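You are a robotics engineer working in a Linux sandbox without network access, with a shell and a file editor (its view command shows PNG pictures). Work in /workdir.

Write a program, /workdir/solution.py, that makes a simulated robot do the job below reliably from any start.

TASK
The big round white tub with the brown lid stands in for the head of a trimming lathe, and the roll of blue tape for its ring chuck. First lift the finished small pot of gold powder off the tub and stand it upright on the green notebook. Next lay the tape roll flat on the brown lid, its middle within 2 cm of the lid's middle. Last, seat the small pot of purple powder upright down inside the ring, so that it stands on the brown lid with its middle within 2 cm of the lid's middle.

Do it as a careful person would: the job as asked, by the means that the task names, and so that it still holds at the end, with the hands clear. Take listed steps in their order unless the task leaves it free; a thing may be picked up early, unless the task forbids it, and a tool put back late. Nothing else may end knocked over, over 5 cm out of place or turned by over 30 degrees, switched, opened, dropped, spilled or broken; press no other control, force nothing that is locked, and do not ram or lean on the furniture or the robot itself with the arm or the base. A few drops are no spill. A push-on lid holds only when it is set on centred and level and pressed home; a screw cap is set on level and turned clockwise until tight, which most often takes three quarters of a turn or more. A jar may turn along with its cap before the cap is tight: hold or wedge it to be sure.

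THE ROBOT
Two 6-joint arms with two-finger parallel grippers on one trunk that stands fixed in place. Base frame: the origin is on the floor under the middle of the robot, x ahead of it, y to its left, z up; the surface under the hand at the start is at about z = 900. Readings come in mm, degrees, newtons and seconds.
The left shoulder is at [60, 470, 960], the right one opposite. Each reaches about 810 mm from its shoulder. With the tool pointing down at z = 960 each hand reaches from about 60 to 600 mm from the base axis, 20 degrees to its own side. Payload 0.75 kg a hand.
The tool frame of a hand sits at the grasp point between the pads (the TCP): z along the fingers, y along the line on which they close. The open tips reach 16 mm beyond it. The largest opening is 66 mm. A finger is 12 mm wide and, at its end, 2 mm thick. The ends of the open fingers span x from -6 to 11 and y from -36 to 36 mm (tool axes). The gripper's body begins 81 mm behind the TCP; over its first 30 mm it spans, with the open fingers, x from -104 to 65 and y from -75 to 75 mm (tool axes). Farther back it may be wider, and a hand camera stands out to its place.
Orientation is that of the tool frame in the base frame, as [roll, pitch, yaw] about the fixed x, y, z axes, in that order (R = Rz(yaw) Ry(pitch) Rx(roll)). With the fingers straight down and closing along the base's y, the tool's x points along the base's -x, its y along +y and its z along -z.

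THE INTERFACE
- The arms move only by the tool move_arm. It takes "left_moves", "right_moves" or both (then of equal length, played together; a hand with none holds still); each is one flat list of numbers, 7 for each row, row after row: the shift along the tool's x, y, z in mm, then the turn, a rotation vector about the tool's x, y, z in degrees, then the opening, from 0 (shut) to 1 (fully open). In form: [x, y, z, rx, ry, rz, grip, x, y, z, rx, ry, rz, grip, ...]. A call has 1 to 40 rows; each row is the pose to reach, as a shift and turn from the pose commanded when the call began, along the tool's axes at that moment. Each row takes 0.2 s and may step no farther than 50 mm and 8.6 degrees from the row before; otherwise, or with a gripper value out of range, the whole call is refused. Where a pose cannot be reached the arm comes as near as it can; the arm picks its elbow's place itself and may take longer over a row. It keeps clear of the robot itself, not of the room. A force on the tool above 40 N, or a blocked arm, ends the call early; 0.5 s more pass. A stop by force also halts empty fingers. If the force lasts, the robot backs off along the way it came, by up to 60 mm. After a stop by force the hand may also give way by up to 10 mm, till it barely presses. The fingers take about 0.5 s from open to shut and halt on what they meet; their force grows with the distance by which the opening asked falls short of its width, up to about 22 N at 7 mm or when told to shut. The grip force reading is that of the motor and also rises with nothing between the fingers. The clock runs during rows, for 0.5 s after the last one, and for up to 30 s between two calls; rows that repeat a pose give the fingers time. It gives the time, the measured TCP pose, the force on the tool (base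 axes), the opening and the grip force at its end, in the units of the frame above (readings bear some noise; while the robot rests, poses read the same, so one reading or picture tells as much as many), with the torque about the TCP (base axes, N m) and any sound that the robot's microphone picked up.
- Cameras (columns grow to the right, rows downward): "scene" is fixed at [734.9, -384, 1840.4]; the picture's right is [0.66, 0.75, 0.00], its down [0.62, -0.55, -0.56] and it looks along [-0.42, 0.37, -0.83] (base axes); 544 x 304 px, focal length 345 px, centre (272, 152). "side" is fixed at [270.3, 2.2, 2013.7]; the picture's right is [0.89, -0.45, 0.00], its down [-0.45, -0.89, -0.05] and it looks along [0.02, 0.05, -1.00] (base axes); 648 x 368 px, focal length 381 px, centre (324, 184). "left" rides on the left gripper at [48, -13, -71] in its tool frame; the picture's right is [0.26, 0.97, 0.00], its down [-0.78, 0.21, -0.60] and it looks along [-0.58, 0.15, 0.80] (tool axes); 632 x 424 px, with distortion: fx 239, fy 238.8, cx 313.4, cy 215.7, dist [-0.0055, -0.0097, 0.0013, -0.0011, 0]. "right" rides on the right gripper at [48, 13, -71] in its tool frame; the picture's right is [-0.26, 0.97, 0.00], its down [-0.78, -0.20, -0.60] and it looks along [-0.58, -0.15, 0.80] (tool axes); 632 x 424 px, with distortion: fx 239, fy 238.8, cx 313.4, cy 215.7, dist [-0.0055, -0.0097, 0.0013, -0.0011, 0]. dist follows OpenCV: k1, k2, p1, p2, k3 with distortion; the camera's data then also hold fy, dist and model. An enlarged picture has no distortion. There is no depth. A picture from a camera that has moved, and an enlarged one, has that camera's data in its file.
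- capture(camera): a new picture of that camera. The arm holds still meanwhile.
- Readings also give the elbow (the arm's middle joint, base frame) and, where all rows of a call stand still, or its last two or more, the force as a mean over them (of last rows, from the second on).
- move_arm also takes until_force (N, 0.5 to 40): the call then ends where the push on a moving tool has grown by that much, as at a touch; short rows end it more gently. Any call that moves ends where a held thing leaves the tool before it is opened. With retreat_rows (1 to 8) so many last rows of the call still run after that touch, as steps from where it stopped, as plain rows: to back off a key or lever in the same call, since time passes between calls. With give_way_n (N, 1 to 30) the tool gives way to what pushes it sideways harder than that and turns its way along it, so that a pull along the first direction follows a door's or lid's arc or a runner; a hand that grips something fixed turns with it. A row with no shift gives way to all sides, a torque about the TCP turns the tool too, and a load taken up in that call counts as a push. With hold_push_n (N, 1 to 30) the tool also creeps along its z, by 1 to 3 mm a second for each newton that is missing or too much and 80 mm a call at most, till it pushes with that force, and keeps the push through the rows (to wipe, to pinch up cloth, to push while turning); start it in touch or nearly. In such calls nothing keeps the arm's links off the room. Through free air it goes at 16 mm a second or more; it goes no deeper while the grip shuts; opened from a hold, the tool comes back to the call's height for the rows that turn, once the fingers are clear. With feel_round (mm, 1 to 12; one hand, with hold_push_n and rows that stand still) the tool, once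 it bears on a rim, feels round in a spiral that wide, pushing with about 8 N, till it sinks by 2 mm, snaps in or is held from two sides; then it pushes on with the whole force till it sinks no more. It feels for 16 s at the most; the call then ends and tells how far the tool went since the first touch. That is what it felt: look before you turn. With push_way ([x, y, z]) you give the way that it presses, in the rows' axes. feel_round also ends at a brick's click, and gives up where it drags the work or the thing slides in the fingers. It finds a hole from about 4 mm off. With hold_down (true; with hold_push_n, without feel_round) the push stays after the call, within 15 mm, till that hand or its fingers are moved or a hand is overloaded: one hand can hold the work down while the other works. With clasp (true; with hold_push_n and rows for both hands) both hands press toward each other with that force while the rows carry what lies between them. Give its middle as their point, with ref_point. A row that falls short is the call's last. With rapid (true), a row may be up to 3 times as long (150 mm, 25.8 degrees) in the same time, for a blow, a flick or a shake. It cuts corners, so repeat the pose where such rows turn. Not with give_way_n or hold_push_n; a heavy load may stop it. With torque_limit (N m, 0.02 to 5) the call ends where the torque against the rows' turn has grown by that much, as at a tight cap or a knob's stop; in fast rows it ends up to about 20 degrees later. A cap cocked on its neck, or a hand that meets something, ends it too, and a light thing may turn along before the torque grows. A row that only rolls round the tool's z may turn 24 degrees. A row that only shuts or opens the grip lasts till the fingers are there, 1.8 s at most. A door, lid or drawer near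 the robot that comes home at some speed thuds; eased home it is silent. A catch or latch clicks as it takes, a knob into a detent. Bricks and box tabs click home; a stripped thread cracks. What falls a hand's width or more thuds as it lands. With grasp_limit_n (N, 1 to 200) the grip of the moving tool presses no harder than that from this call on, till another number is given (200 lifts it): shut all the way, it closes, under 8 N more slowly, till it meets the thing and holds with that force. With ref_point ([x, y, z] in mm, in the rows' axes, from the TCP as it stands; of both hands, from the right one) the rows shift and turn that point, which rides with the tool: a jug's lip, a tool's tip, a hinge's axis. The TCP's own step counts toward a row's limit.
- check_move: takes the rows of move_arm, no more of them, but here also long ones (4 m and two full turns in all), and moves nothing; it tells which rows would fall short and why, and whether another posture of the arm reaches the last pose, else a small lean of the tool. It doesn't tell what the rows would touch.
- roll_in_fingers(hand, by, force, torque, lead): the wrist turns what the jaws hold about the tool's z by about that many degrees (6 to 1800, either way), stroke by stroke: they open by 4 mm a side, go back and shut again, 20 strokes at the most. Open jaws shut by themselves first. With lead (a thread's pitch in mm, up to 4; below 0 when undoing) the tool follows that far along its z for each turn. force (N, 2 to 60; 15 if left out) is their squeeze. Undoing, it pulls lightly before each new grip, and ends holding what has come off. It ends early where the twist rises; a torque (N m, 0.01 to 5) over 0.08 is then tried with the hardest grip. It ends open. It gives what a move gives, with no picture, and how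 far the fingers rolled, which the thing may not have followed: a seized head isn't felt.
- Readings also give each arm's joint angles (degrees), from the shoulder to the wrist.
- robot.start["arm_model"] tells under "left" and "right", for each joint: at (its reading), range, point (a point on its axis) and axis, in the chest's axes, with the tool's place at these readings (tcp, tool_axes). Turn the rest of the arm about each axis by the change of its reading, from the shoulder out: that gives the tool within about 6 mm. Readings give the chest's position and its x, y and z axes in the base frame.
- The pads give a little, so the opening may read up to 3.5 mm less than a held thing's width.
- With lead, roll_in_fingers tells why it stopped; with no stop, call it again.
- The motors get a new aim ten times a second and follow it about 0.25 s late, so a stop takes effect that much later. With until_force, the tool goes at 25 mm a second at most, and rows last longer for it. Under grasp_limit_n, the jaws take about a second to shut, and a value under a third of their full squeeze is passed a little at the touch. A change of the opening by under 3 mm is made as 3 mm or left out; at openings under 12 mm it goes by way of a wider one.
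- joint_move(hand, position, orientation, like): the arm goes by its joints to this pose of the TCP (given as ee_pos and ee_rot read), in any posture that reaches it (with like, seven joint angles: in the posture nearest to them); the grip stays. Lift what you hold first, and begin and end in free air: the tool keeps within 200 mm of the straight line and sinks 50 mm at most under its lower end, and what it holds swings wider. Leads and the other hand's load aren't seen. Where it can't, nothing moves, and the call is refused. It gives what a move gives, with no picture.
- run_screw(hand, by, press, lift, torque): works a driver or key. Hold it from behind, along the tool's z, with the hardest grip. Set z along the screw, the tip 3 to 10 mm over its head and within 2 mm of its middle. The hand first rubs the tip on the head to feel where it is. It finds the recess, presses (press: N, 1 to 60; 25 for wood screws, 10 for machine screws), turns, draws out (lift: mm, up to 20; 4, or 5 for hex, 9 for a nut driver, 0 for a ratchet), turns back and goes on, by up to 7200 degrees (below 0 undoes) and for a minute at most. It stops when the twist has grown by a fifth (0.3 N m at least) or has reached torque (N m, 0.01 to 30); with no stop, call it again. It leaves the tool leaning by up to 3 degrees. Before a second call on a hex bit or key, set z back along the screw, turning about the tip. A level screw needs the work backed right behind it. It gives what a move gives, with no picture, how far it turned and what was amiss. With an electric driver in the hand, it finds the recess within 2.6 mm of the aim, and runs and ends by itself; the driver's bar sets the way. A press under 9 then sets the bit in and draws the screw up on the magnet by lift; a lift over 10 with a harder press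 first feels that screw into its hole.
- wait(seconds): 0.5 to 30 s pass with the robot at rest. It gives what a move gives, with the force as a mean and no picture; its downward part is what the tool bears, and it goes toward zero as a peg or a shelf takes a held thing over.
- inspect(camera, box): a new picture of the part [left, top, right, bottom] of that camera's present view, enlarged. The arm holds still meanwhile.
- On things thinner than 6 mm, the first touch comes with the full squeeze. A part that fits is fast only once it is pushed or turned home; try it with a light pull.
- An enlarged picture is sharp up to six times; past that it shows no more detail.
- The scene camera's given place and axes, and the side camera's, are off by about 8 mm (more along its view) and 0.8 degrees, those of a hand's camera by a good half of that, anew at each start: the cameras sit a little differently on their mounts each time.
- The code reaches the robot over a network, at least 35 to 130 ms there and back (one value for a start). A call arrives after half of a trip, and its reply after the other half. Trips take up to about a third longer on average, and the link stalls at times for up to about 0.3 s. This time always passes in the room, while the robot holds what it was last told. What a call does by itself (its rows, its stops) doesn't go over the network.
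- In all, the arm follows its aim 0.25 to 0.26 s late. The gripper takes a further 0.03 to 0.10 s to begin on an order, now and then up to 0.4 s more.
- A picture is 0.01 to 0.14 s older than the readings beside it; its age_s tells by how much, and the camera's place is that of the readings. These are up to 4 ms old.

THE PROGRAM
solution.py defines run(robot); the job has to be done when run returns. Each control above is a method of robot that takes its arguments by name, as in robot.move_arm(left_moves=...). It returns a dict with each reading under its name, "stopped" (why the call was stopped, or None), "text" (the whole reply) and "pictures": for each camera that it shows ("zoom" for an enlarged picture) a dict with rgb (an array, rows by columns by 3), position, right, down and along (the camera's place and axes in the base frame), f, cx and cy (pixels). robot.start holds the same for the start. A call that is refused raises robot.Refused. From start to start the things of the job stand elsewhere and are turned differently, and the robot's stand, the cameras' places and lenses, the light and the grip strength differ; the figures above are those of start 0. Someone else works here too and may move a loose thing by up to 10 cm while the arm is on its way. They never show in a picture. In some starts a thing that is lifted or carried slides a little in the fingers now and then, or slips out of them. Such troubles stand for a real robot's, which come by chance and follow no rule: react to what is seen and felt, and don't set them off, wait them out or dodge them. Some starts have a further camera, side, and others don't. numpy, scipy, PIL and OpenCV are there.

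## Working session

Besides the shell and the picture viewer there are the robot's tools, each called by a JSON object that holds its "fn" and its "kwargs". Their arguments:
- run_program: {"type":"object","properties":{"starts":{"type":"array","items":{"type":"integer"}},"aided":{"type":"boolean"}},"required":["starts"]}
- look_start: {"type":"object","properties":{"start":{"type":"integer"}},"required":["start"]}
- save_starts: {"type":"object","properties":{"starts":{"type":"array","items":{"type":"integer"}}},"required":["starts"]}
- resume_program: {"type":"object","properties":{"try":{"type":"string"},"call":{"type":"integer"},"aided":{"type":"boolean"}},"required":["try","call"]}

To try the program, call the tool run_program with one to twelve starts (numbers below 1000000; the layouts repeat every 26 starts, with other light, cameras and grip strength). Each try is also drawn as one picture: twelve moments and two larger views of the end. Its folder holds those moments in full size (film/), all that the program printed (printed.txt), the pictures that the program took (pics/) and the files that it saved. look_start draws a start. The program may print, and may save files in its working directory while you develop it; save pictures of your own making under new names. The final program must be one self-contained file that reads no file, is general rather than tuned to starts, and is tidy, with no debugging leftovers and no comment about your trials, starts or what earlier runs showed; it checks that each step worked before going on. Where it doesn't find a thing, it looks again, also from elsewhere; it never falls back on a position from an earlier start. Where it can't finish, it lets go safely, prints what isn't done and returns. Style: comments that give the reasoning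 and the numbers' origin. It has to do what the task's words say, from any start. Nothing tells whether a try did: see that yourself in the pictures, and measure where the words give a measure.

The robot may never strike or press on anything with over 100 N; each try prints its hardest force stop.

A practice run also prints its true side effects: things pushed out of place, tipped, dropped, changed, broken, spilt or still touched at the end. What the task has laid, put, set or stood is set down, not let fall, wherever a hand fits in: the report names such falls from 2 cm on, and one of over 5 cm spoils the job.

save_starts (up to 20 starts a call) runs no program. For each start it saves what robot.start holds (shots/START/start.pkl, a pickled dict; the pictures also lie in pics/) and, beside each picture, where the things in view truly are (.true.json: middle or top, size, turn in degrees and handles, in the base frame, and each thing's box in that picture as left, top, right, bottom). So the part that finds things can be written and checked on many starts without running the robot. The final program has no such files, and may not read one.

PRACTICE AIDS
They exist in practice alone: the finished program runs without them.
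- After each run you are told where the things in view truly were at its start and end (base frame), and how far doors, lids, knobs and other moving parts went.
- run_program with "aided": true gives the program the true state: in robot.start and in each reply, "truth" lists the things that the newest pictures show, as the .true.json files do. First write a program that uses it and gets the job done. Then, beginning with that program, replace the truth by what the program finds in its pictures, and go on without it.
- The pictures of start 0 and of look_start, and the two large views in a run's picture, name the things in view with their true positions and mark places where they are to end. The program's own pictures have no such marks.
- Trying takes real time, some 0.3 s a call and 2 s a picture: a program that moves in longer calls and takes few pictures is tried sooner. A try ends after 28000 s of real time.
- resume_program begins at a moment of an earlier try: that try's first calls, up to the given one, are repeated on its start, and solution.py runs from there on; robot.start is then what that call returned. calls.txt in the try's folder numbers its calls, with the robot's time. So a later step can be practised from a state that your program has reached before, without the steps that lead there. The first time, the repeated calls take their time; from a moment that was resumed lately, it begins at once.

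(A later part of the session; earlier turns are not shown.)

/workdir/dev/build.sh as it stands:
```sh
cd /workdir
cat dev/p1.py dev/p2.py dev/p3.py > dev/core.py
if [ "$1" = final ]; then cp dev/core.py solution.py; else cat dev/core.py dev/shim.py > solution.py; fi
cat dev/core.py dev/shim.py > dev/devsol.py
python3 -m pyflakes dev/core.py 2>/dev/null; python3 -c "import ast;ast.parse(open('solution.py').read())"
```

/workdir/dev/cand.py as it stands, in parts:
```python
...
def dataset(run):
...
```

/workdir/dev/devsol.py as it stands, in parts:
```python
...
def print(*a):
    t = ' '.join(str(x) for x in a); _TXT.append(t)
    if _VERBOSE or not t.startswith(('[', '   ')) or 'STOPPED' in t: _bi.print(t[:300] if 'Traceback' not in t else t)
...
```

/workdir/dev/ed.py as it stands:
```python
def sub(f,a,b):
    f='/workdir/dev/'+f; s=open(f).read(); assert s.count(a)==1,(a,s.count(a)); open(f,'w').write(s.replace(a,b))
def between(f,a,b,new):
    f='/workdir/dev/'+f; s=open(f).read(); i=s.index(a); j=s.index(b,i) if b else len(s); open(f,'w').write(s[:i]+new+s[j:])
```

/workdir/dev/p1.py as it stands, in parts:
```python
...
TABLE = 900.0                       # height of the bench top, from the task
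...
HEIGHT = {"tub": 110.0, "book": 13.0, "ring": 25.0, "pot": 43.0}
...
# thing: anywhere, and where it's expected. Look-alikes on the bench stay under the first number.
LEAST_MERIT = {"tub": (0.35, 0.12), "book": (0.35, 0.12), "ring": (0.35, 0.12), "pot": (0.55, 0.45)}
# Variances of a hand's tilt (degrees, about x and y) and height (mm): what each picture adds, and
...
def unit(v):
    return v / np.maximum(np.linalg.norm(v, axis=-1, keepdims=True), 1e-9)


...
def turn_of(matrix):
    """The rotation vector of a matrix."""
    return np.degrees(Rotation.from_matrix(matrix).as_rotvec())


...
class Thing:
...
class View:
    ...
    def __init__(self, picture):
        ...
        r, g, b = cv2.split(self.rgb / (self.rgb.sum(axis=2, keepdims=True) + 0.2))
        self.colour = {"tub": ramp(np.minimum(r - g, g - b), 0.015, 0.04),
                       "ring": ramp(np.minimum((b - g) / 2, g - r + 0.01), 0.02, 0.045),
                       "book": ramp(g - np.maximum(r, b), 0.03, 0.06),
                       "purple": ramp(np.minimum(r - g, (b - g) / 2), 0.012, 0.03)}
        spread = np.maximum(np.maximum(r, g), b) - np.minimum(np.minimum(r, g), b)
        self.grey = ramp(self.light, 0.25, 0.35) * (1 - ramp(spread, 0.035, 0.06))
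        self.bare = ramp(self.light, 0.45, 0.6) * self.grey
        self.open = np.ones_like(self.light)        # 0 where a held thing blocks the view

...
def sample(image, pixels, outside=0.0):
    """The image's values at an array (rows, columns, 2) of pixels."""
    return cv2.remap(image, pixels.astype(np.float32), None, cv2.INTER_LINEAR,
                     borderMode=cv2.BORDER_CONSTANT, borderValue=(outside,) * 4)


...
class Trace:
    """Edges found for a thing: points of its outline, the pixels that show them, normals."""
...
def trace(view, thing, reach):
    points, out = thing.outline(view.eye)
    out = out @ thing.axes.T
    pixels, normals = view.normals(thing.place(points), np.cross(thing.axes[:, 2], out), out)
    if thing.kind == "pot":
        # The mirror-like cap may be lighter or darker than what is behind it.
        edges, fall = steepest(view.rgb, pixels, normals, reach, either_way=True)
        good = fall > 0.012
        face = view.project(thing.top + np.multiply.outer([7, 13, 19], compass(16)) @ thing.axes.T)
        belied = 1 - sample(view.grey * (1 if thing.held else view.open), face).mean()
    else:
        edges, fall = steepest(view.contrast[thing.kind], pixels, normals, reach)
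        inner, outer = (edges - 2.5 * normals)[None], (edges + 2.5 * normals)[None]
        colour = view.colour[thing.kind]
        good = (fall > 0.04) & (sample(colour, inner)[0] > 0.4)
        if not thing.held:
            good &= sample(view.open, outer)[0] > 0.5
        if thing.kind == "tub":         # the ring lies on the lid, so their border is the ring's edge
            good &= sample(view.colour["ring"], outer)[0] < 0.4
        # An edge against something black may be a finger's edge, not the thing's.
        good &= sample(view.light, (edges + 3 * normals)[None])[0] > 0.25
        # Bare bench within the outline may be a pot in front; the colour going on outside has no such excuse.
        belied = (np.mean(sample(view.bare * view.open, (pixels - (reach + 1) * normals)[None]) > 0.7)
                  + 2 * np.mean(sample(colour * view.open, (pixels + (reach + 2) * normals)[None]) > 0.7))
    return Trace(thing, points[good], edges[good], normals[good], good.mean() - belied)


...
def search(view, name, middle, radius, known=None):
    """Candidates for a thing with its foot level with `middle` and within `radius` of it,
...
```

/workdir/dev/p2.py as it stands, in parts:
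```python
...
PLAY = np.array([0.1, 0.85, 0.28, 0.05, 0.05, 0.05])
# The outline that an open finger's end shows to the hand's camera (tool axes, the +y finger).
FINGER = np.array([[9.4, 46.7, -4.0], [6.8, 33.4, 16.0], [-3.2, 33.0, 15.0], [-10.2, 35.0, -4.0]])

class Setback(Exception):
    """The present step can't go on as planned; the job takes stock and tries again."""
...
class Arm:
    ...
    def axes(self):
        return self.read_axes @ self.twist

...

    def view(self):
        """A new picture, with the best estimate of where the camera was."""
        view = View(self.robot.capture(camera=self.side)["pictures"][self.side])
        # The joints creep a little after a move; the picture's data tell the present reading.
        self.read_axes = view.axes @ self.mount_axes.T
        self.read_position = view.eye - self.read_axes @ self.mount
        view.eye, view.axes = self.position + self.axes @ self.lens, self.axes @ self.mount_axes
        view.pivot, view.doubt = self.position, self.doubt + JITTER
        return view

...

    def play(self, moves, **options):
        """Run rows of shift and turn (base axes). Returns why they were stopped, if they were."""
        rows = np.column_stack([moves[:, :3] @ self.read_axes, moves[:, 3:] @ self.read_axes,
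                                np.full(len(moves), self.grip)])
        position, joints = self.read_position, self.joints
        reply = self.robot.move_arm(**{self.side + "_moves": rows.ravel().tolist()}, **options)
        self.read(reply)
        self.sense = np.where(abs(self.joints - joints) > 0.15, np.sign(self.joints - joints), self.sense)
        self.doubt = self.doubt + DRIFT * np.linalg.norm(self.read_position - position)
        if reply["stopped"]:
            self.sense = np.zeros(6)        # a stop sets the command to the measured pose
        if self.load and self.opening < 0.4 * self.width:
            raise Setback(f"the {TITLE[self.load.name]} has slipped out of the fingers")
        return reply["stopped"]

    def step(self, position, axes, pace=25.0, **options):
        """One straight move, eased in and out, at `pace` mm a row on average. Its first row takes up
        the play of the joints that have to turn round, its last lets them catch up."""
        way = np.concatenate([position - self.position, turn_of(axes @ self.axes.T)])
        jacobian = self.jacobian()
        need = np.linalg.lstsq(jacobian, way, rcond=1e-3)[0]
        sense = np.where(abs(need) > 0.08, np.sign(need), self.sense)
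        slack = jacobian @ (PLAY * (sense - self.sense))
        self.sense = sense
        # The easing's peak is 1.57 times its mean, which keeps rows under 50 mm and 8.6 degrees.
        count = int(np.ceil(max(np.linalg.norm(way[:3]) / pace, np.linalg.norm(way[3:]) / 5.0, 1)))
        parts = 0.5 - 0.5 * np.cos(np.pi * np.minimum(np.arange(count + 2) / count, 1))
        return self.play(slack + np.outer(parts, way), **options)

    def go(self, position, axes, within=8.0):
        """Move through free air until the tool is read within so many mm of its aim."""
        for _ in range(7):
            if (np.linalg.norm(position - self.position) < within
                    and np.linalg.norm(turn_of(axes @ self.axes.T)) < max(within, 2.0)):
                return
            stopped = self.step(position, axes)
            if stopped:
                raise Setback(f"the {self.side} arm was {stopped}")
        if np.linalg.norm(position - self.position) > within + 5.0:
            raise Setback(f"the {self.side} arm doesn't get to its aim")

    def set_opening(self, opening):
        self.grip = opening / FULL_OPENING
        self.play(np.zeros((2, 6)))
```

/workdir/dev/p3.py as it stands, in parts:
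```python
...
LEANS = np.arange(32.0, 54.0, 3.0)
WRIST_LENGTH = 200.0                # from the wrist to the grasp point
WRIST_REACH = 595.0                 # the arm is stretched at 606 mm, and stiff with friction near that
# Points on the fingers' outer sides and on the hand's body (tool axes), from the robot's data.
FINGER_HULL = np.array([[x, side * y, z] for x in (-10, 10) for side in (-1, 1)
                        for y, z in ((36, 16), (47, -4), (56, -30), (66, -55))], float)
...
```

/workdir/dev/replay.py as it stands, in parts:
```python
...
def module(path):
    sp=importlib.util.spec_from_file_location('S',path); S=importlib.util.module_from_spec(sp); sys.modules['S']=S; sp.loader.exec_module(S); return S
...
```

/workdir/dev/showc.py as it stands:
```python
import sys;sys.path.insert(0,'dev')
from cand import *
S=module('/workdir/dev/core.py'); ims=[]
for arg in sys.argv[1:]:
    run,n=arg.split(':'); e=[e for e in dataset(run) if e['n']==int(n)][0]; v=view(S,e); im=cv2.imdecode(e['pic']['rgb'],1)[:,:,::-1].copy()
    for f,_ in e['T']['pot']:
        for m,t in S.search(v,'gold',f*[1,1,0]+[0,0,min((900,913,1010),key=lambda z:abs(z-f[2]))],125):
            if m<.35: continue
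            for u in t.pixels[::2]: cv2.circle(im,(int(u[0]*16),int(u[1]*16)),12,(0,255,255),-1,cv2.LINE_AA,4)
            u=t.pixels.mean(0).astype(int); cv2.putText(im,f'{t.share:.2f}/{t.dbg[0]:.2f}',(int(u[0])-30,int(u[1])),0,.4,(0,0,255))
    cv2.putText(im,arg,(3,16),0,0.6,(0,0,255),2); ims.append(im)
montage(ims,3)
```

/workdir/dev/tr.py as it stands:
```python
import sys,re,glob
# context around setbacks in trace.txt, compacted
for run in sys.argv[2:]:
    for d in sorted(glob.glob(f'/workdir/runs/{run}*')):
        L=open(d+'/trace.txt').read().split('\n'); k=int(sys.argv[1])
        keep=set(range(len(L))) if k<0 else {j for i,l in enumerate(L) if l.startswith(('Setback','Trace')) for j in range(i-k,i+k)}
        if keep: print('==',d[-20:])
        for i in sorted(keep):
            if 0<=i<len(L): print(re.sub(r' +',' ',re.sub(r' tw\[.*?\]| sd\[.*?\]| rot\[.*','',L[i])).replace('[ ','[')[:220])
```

View /tmp/m.png

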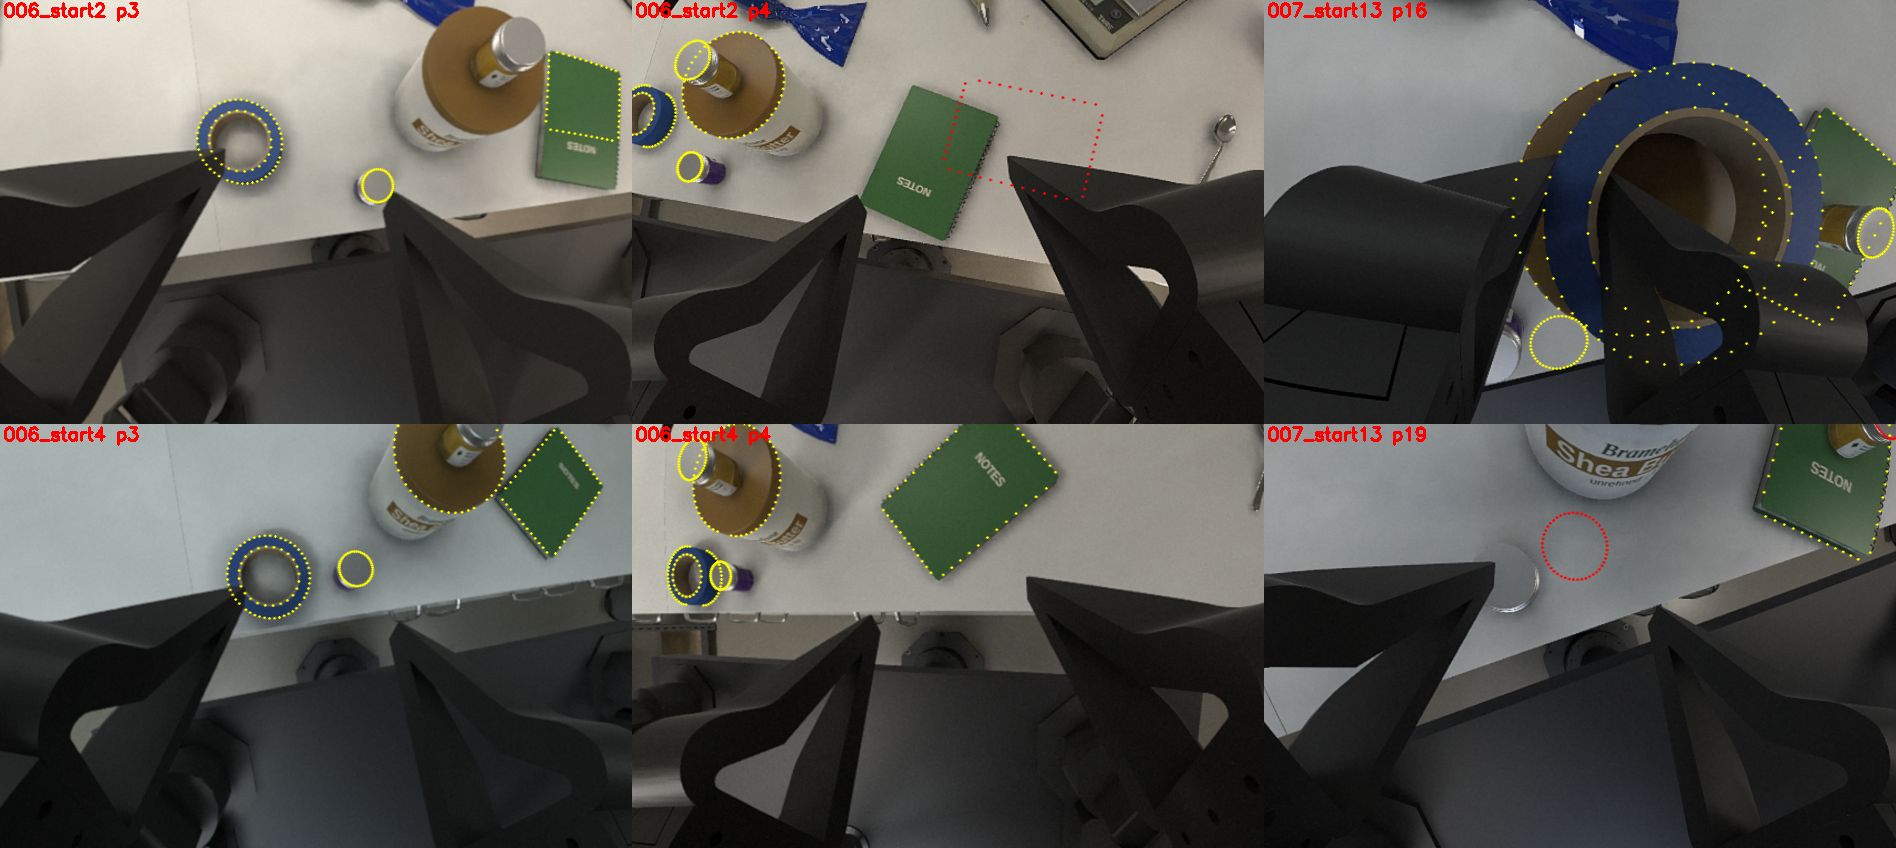

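```bash
cd /workdir; python3 - <<'E'
import sys; sys.path.insert(0,'dev')
from ed import *
sub('p1.py','''        # An edge against something black may be a finger's edge, not the thing's.
        good &= sample(view.light, (edges + 3 * normals)[None])[0] > 0.25
''','')
sub('p1.py','''    return Trace(thing, points[good]''','''    # An edge against something black may be a finger's edge, not the thing's.
    good &= sample(view.light, (edges + 3 * normals)[None])[0] > 0.25
    return Trace(thing, points[good]''')
E
sh dev/build.sh; time python3 dev/stats.py 006_start2 006_start4 006_start6 007_start8 007_start10 007_start11 007_start13 007_start14 007_start15 007_start17
```

```text
tub 139 33 good pct [-0.24  0.21  0.32  0.56  0.79]
   bad ('006_start4', 8) [  0.02   0.02   1.     0.01 161.56 373.42   0.  ]
   bad ('006_start4', 8) [ -0.05  -0.05   1.     0.01 155.15 375.17   0.  ]
   bad ('006_start4', 34) [ -0.06  -0.06   1.     0.    59.09 358.89   0.  ]
   bad ('006_start4', 9) [ -0.1   -0.1    1.     0.06 124.12 266.56   0.  ]
ring 136 49 good pct [0.31 0.49 0.66 0.82 1.  ]
   bad ('006_start2', 3) [ 0.88  0.88  1.    0.41 41.76 91.05  0.  ]
   bad ('006_start2', 15) [  0.87   0.87   1.     0.41  38.88 103.5    0.  ]
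   bad ('007_start14', 21) [  0.01   0.01   1.     0.1   96.3  147.08   0.  ]
   bad ('006_start4', 35) [  0.01   0.01   1.     0.08 131.57 332.71   0.  ]
book 177 83 good pct [-0.13  0.2   0.39  0.58  0.89]
   bad ('007_start11', 6) [  0.29   0.29   1.     0.    43.58 162.62   0.  ]
   bad ('007_start14', 7) [  0.27   0.27   1.     0.04  43.7  120.12   0.  ]
   bad ('007_start17', 6) [  0.27   0.27   1.     0.    41.32 172.95   0.  ]
   bad ('006_start6', 4) [  0.26   0.26   1.     0.3   49.63 157.74   0.  ]
pot 212 831 good pct [-0.54  0.2   0.58  0.77  0.93]
   bad ('006_start4', 3) [  0.84   0.99   0.84   0.02 109.28  89.22   0.  ]
   bad ('007_start15', 5) [  0.75   0.91   0.75   0.16 114.75 212.88   0.04]
   bad ('007_start15', 4) [  0.75   0.93   0.75   0.27 112.77 235.07   0.  ]
   bad ('006_start4', 3) [  0.72   0.97   0.72   0.1  108.43  71.63   0.  ]
   weak ('007_start13', 27) [ 0.14  0.14  0.98  0.03  2.4  50.83  5.62]
   weak ('007_start15', 24) [ 0.18  0.18  0.4   0.04 12.62 56.61  0.  ]
   weak ('007_start14', 24) [ 0.28  0.28  0.98  0.16  0.63 54.34  3.56]
   weak ('006_start2', 34) [ 0.29  0.29  0.98  0.08  4.09 54.75  2.18]
   weak ('007_start8', 25) [ 0.31  0.31  0.97  0.05  0.29 60.25 32.49]
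   weak ('006_start6', 27) [ 0.31  0.31  0.46  0.02 11.16 67.92 15.49]
real	2m45.630s
user	4m23.724s
sys	0m2.457s
```

```bash
cd /workdir; python3 dev/showc.py 007_start13:27 007_start14:24 006_start2:34 007_start8:25 007_start15:24 007_start15:5
```

```text
(no output)
```

View /tmp/m.png

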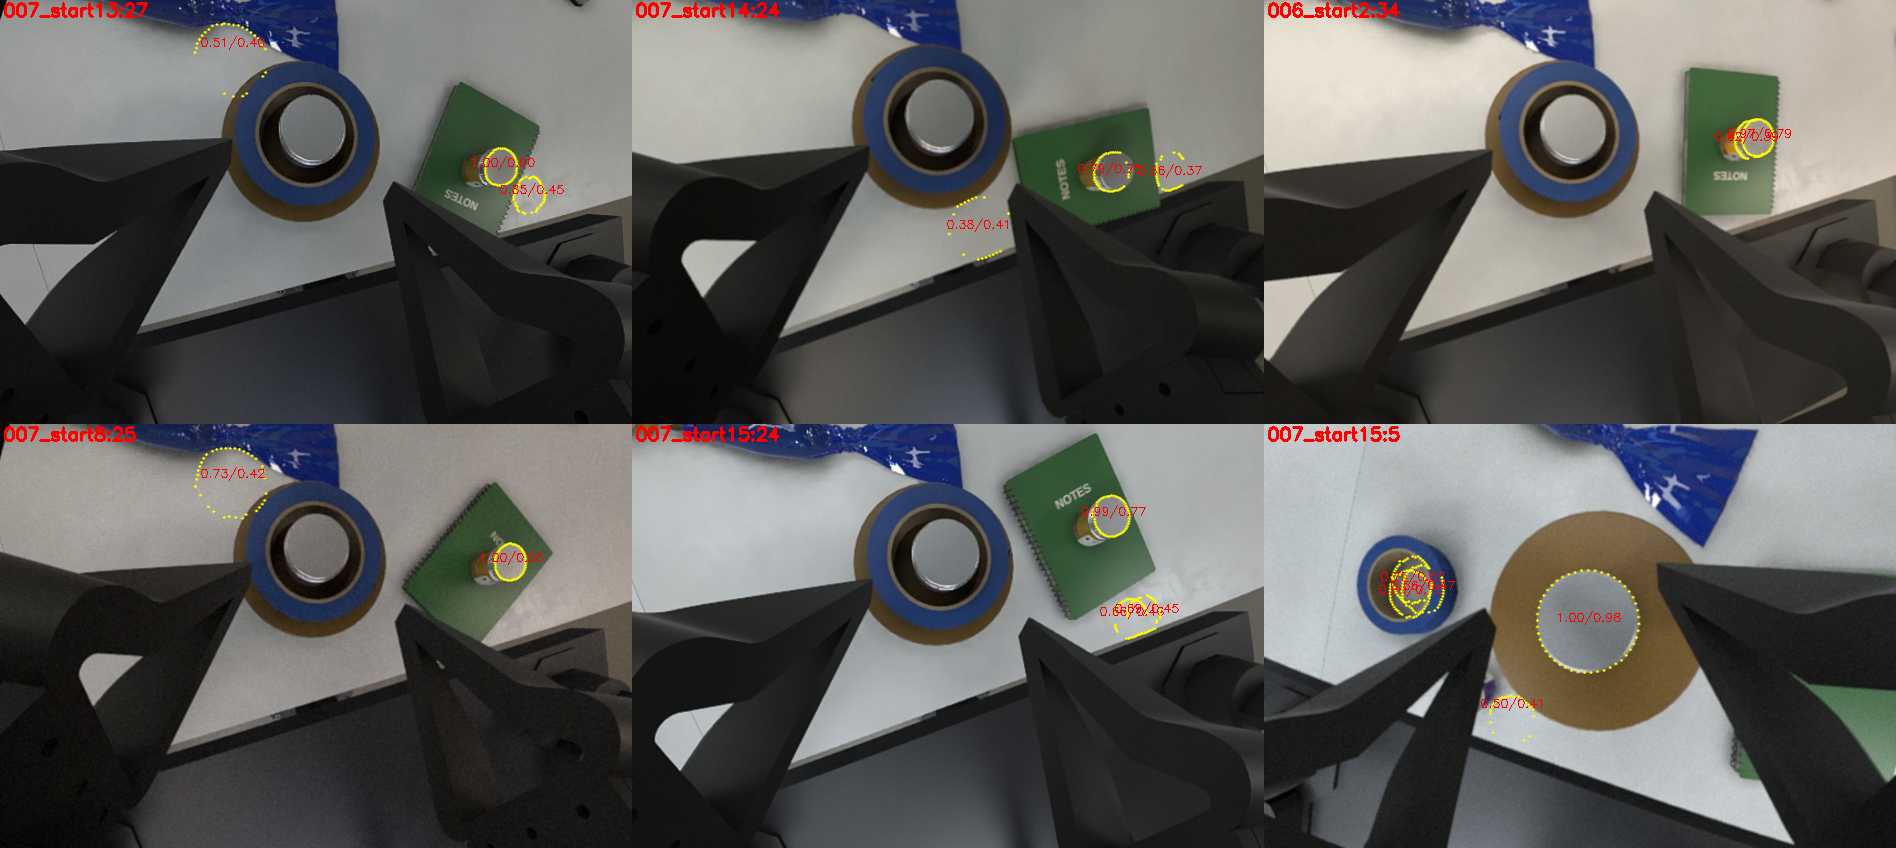

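```bash
cd /workdir; python3 - <<'E'
import sys; sys.path.insert(0,'dev')
from ed import *
sub('p1.py','''    good &= sample(view.light, (edges + 3 * normals)[None])[0] > 0.25
''','''    good &= sample(view.black, (edges + 3 * normals)[None], 1.0)[0] < 0.5
''')
sub('p1.py','''        self.open = np.ones_like''','''        self.black = (self.light < 0.25) * (1 - self.colour["tub"])     # shade within the ring is brown
        self.open = np.ones_like''')
sub('p1.py','"pot": (0.55, 0.45)}','"pot": (0.55, 0.5)}')
E
sh dev/build.sh; python3 - <<'E'
import sys;sys.path.insert(0,'dev')
from cand import *
S=module('/workdir/dev/core.py')
import glob
for d in sorted(glob.glob('runs/00[67]*')):
    run=d[5:]; 
    if run in('007_start10',): continue
    if not os.path.exists(d+'/looks.pkl'): continue
    L=dataset(run); out=[]
    for e in L[-3:]:
        v=view(S,e)
        if e['load']:
            t=S.Thing(*e['load'],True); v.open[:]=1; f=S.search(v,t.name,t.foot,20,t); out.append(('held',round(f[0][0],2)))
        else:
            f=S.search(v,'purple',e['things']['purple'][0],30); out.append(('seated',round(f[0][0],2)))
    print(run,[(a,float(b)) for a,b in out])
for run,n in(('007_start10',6),('007_start13',16)):
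    e=[e for e in dataset(run) if e['n']==n][0]; print([(round(float(m),2),np.round(t.dbg,2)) for m,t in S.search(view(S,e),'purple',e['things']['purple'][0],20)])
E
```

```text
006_start2 [('seated', 0.94), ('seated', 0.93), ('seated', 0.96)]Traceback (most recent call last):
  File "<stdin>", line 15, in <module>
KeyError: 'purple'
```

```bash
cd /workdir; python3 - <<'E'
import sys;sys.path.insert(0,'dev')
from cand import *
S=module('/workdir/dev/core.py')
import glob
for d in sorted(glob.glob('runs/00[67]*')):
    run=d[5:]; 
    if run in('007_start10',): continue
    if not os.path.exists(d+'/looks.pkl'): continue
    L=dataset(run); out=[]
    for e in L[-3:]:
        v=view(S,e)
        if e['load']:
            t=S.Thing(*e['load'],True); v.open[:]=1; f=S.search(v,t.name,t.foot,20,t); out.append(('held',round(f[0][0],2)))
        else:
            f=S.search(v,'purple',e['things']['ring'][0],30); out.append(('seated',round(f[0][0],2) if f else -1))
    print(run,[(a,float(b)) for a,b in out])
for run,n in(('007_start10',6),('007_start13',16)):
    e=[e for e in dataset(run) if e['n']==n][0]; print([(round(float(m),2),np.round(t.dbg,2)) for m,t in S.search(view(S,e),'purple',e['things']['purple'][0],20)])
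E
python3 dev/tr.py -1 006_start4 | tail -12 | cut -c1-170
```

```text
006_start2 [('seated', 0.96), ('seated', 0.93), ('seated', 0.95)]
006_start3 [('seated', 0.9), ('seated', 0.3400000035762787), ('seated', 0.5899999737739563)]
006_start4 [('seated', 0.82), ('seated', 0.17), ('seated', 0.7099999785423279)]
006_start5 [('seated', 0.84), ('seated', 0.89), ('seated', 0.84)]
006_start6 [('held', 0.66), ('seated', 0.9700000286102295), ('seated', 0.6200000047683716)]
006_start7 [('held', 0.7), ('seated', 0.9), ('seated', 0.6200000047683716)]
007_start11 [('held', 0.76), ('held', 0.69), ('seated', 0.82)]
007_start13 [('held', 0.74), ('held', 0.6), ('seated', 0.76)]
007_start14 [('held', 0.78), ('held', 0.66), ('seated', 0.89)]
007_start15 [('held', 0.72), ('held', 0.75), ('seated', 0.85)]
007_start17 [('held', 0.77), ('held', 0.72), ('seated', 0.96)]
007_start8 [('held', 0.73), ('held', 0.73), ('seated', 0.78)]
[(-0.18, array([0.53, 0.01])), (-0.49, array([0.29, 0.03])), (-0.71, array([0.28, 0.01]))]
[(0.42, array([0.45, 0.01])), (0.27, array([0.27, 0.02])), (0.07, array([0.3 , 0.01]))]
 [93] grip 0 -> 47.2 at [344.9 164.1 938.1]
[96|p29] 154s look l [432.9 128.4 1113.9] rise -0.2 tub(0,1) book(6,8) ring(1,0) gold(13,6) purple*(-1,-4,-1;t0) load[-18.6 1.5 32.8] tilt 0.2 w47.2
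[98|p30] 156s look l [462.5 51.9 1088.9] rise -1.2 tub(-3,-2) book(6,1) ring(-2,-2) gold(10,0) purple*(-1,-3,1;t1) load[-17.3 -0.2 30.6] tilt 0.3 w47.2
[100|p31] 158s look l [458. 47.3 1088.3] rise -0.9 tub(-3,-2) book(6,1) ring(-2,-2) gold(11,0) purple*(-1,-2,1;t1) load[-17.4 -0.1 30.6] tilt 0.4 w47.2
[103|p32] 162s look l [458.7 48.2 1051.2] rise -1.4 tub(-3,-3) book(4,2) ring(-2,-2) gold(9,1) load[-17.4 -0.1 30.6] tilt 0.2 w47.2
 [105] grip 63 -> 63.2 at [457.7 47.4 1043.9]
[108|p33] 169s look l [406.5 69.4 1146.3] rise -0.2 tub(-2,2) book(6,6) ring(-1,2) gold(11,4)
[111|p34] 174s look l [271.7 270.2 1164.6] rise -1.4 tub(12,7) book(23,6) ring(13,6) gold(25,6)
[115|p35] 182s look r [268.4 -274.1 1175.6] rise -2.8 tub(-35,27) book(-10,25) ring(-34,28) gold(-7,27) purple(-35,28)
Done.
calls 116 pics 35 clock 185.3
```

```bash
cd /workdir; python3 - <<'E'
import sys; sys.path.insert(0,'dev')
from ed import *
sub('p1.py','''    # An edge against something black may be a finger's edge, not the thing's.
    good &= sample(view.black, (edges + 3 * normals)[None], 1.0)[0] < 0.5
''','''    # An edge against something black may be a finger's edge, not the thing's. Only a pot in the
    # hand, or up in the ring's shade, has black round it by rights.
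    if thing.kind != "pot" or not thing.held and thing.foot[2] < TABLE + HEIGHT["tub"] / 2:
        good &= sample(view.light, (edges + 3 * normals)[None])[0] > 0.25
''')
sub('p1.py','''        self.black = (self.light < 0.25) * (1 - self.colour["tub"])     # shade within the ring is brown
''','')

# ---- arm
sub('p2.py','''FINGER = np.array''','''FINGER = np.array''')
sub('p2.py','''# The outline that an open finger's end''','''WRIST_LENGTH = 200.0                # from the wrist to the grasp point
FULL_STRETCH = 605.0                # from the shoulder to the wrist, with the elbow straight
EASY_STRETCH = 585.0                # beyond this, the elbow has to turn far for every mm
# The outline that an open finger's end''')
sub('p2.py','''    def view(self):
''','''    def wrist(self, position, axes):
        """Where the wrist is for this pose of the tool, from the shoulder."""
        return position - WRIST_LENGTH * axes[:, 2] - self.shoulder

    def in_reach(self, position, axes):
        """The position, drawn level towards the shoulder as far as an easy reach needs."""
        wrist = self.wrist(position, axes)
        excess = np.linalg.norm(wrist[:2]) - np.sqrt(EASY_STRETCH ** 2 - wrist[2] ** 2)
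        return position - max(excess, 0.0) * unit(wrist * [1, 1, 0])

    def view(self):
''')
between('p2.py','    def go(self','    def set_opening','''    def go(self, position, axes, within=8.0, pace=25.0):
        """Move through free air until the tool is read within so many mm of its aim."""
        miss = np.linalg.norm(position - self.position)
        for _ in range(7):
            if miss < within and np.linalg.norm(turn_of(axes @ self.axes.T)) < max(within, 2.0):
                return
            stopped = self.step(position, axes, pace)
            if stopped:
                raise Setback(f"the {self.side} arm was {stopped}")
            before, miss = miss, np.linalg.norm(position - self.position)
            # Friction leaves a few mm. An arm that stays farther off is held up by something,
            # and would only press harder with every further step.
            if miss > max(within + 8.0, 0.7 * before):
                break
        if miss > within + 5.0:
            raise Setback(f"the {self.side} arm doesn't get to its aim")

''')
sub('p2.py','''    def step(self, position, axes, pace=25.0, **options):''','''    def step(self, position, axes, pace):''')
sub('p2.py','''        return self.play(slack + np.outer(parts, way), **options)''','''        return self.play(slack + np.outer(parts, way))''')
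sub('p2.py','''    def play(self, moves, **options):''','''    def play(self, moves):''')
sub('p2.py','''rows.ravel().tolist()}, **options)''','''rows.ravel().tolist()})''')
E
grep -h ' go ' runs/00[67]*/trace.txt | grep -v 'n=7' | wc -l; python3 - <<'E'
# how do misses evolve in normal runs: first-step residuals
import pickle,glob,numpy as np
E
grep -h 'look' /workdir/runs/007*/trace.txt | grep -oE 'ring\*\([^)]*\)|tilt [0-9.]+ w1[0-9]' | tr '\n' ' ' | cut -c1-1500
```

```text
13
ring*(1,-6,24;t19) tilt 19.7 w16 ring*(-9,-4,6;t3) tilt 2.8 w18 ring*(-8,-2,3;t1) tilt 0.4 w18 ring*(-8,-2,2;t0) tilt 0.2 w18 ring*(-0,7,3;t1) tilt 1.0 w17 ring*(-0,7,2;t0) tilt 0.6 w17 ring*(-0,7,1;t1) tilt 0.4 w17 ring*(-10,-1,2;t1) tilt 1.2 w18 ring*(-7,-1,3;t1) tilt 0.8 w18 ring*(-7,-1,2;t0) tilt 0.2 w17 ring*(1,-3,1;t0) tilt 0.3 w17 ring*(0,-2,2;t1) tilt 0.1 w17 ring*(0,-2,2;t1) tilt 0.3 w17 ring*(3,-2,6;t4) tilt 3.7 w16 ring*(2,-2,7;t4) tilt 3.7 w16 ring*(1,-1,2;t1) tilt 0.9 w16 ring*(2,7,7;t5) tilt 4.1 w17 ring*(1,7,4;t2) tilt 1.5 w17 ring*(0,8,2;t1) tilt 0.5 w17 ring*(2,4,7;t4) tilt 3.4 w18 ring*(1,3,1;t0) tilt 0.3 w18 ring*(1,3,3;t1) tilt 0.0 w18 ring*(-1,0,7;t7) tilt 7.0 w16 ring*(-2,2,2;t0) tilt 0.8 w16 ring*(-2,2,2;t1) tilt 0.3 w16 ring*(10,10,2;t1) tilt 0.4 w17 ring*(8,9,2;t1) tilt 0.5 w17 ring*(7,9,2;t0) tilt 0.6 w17 ring*(8,9,2;t1) tilt 0.5 w17 
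```

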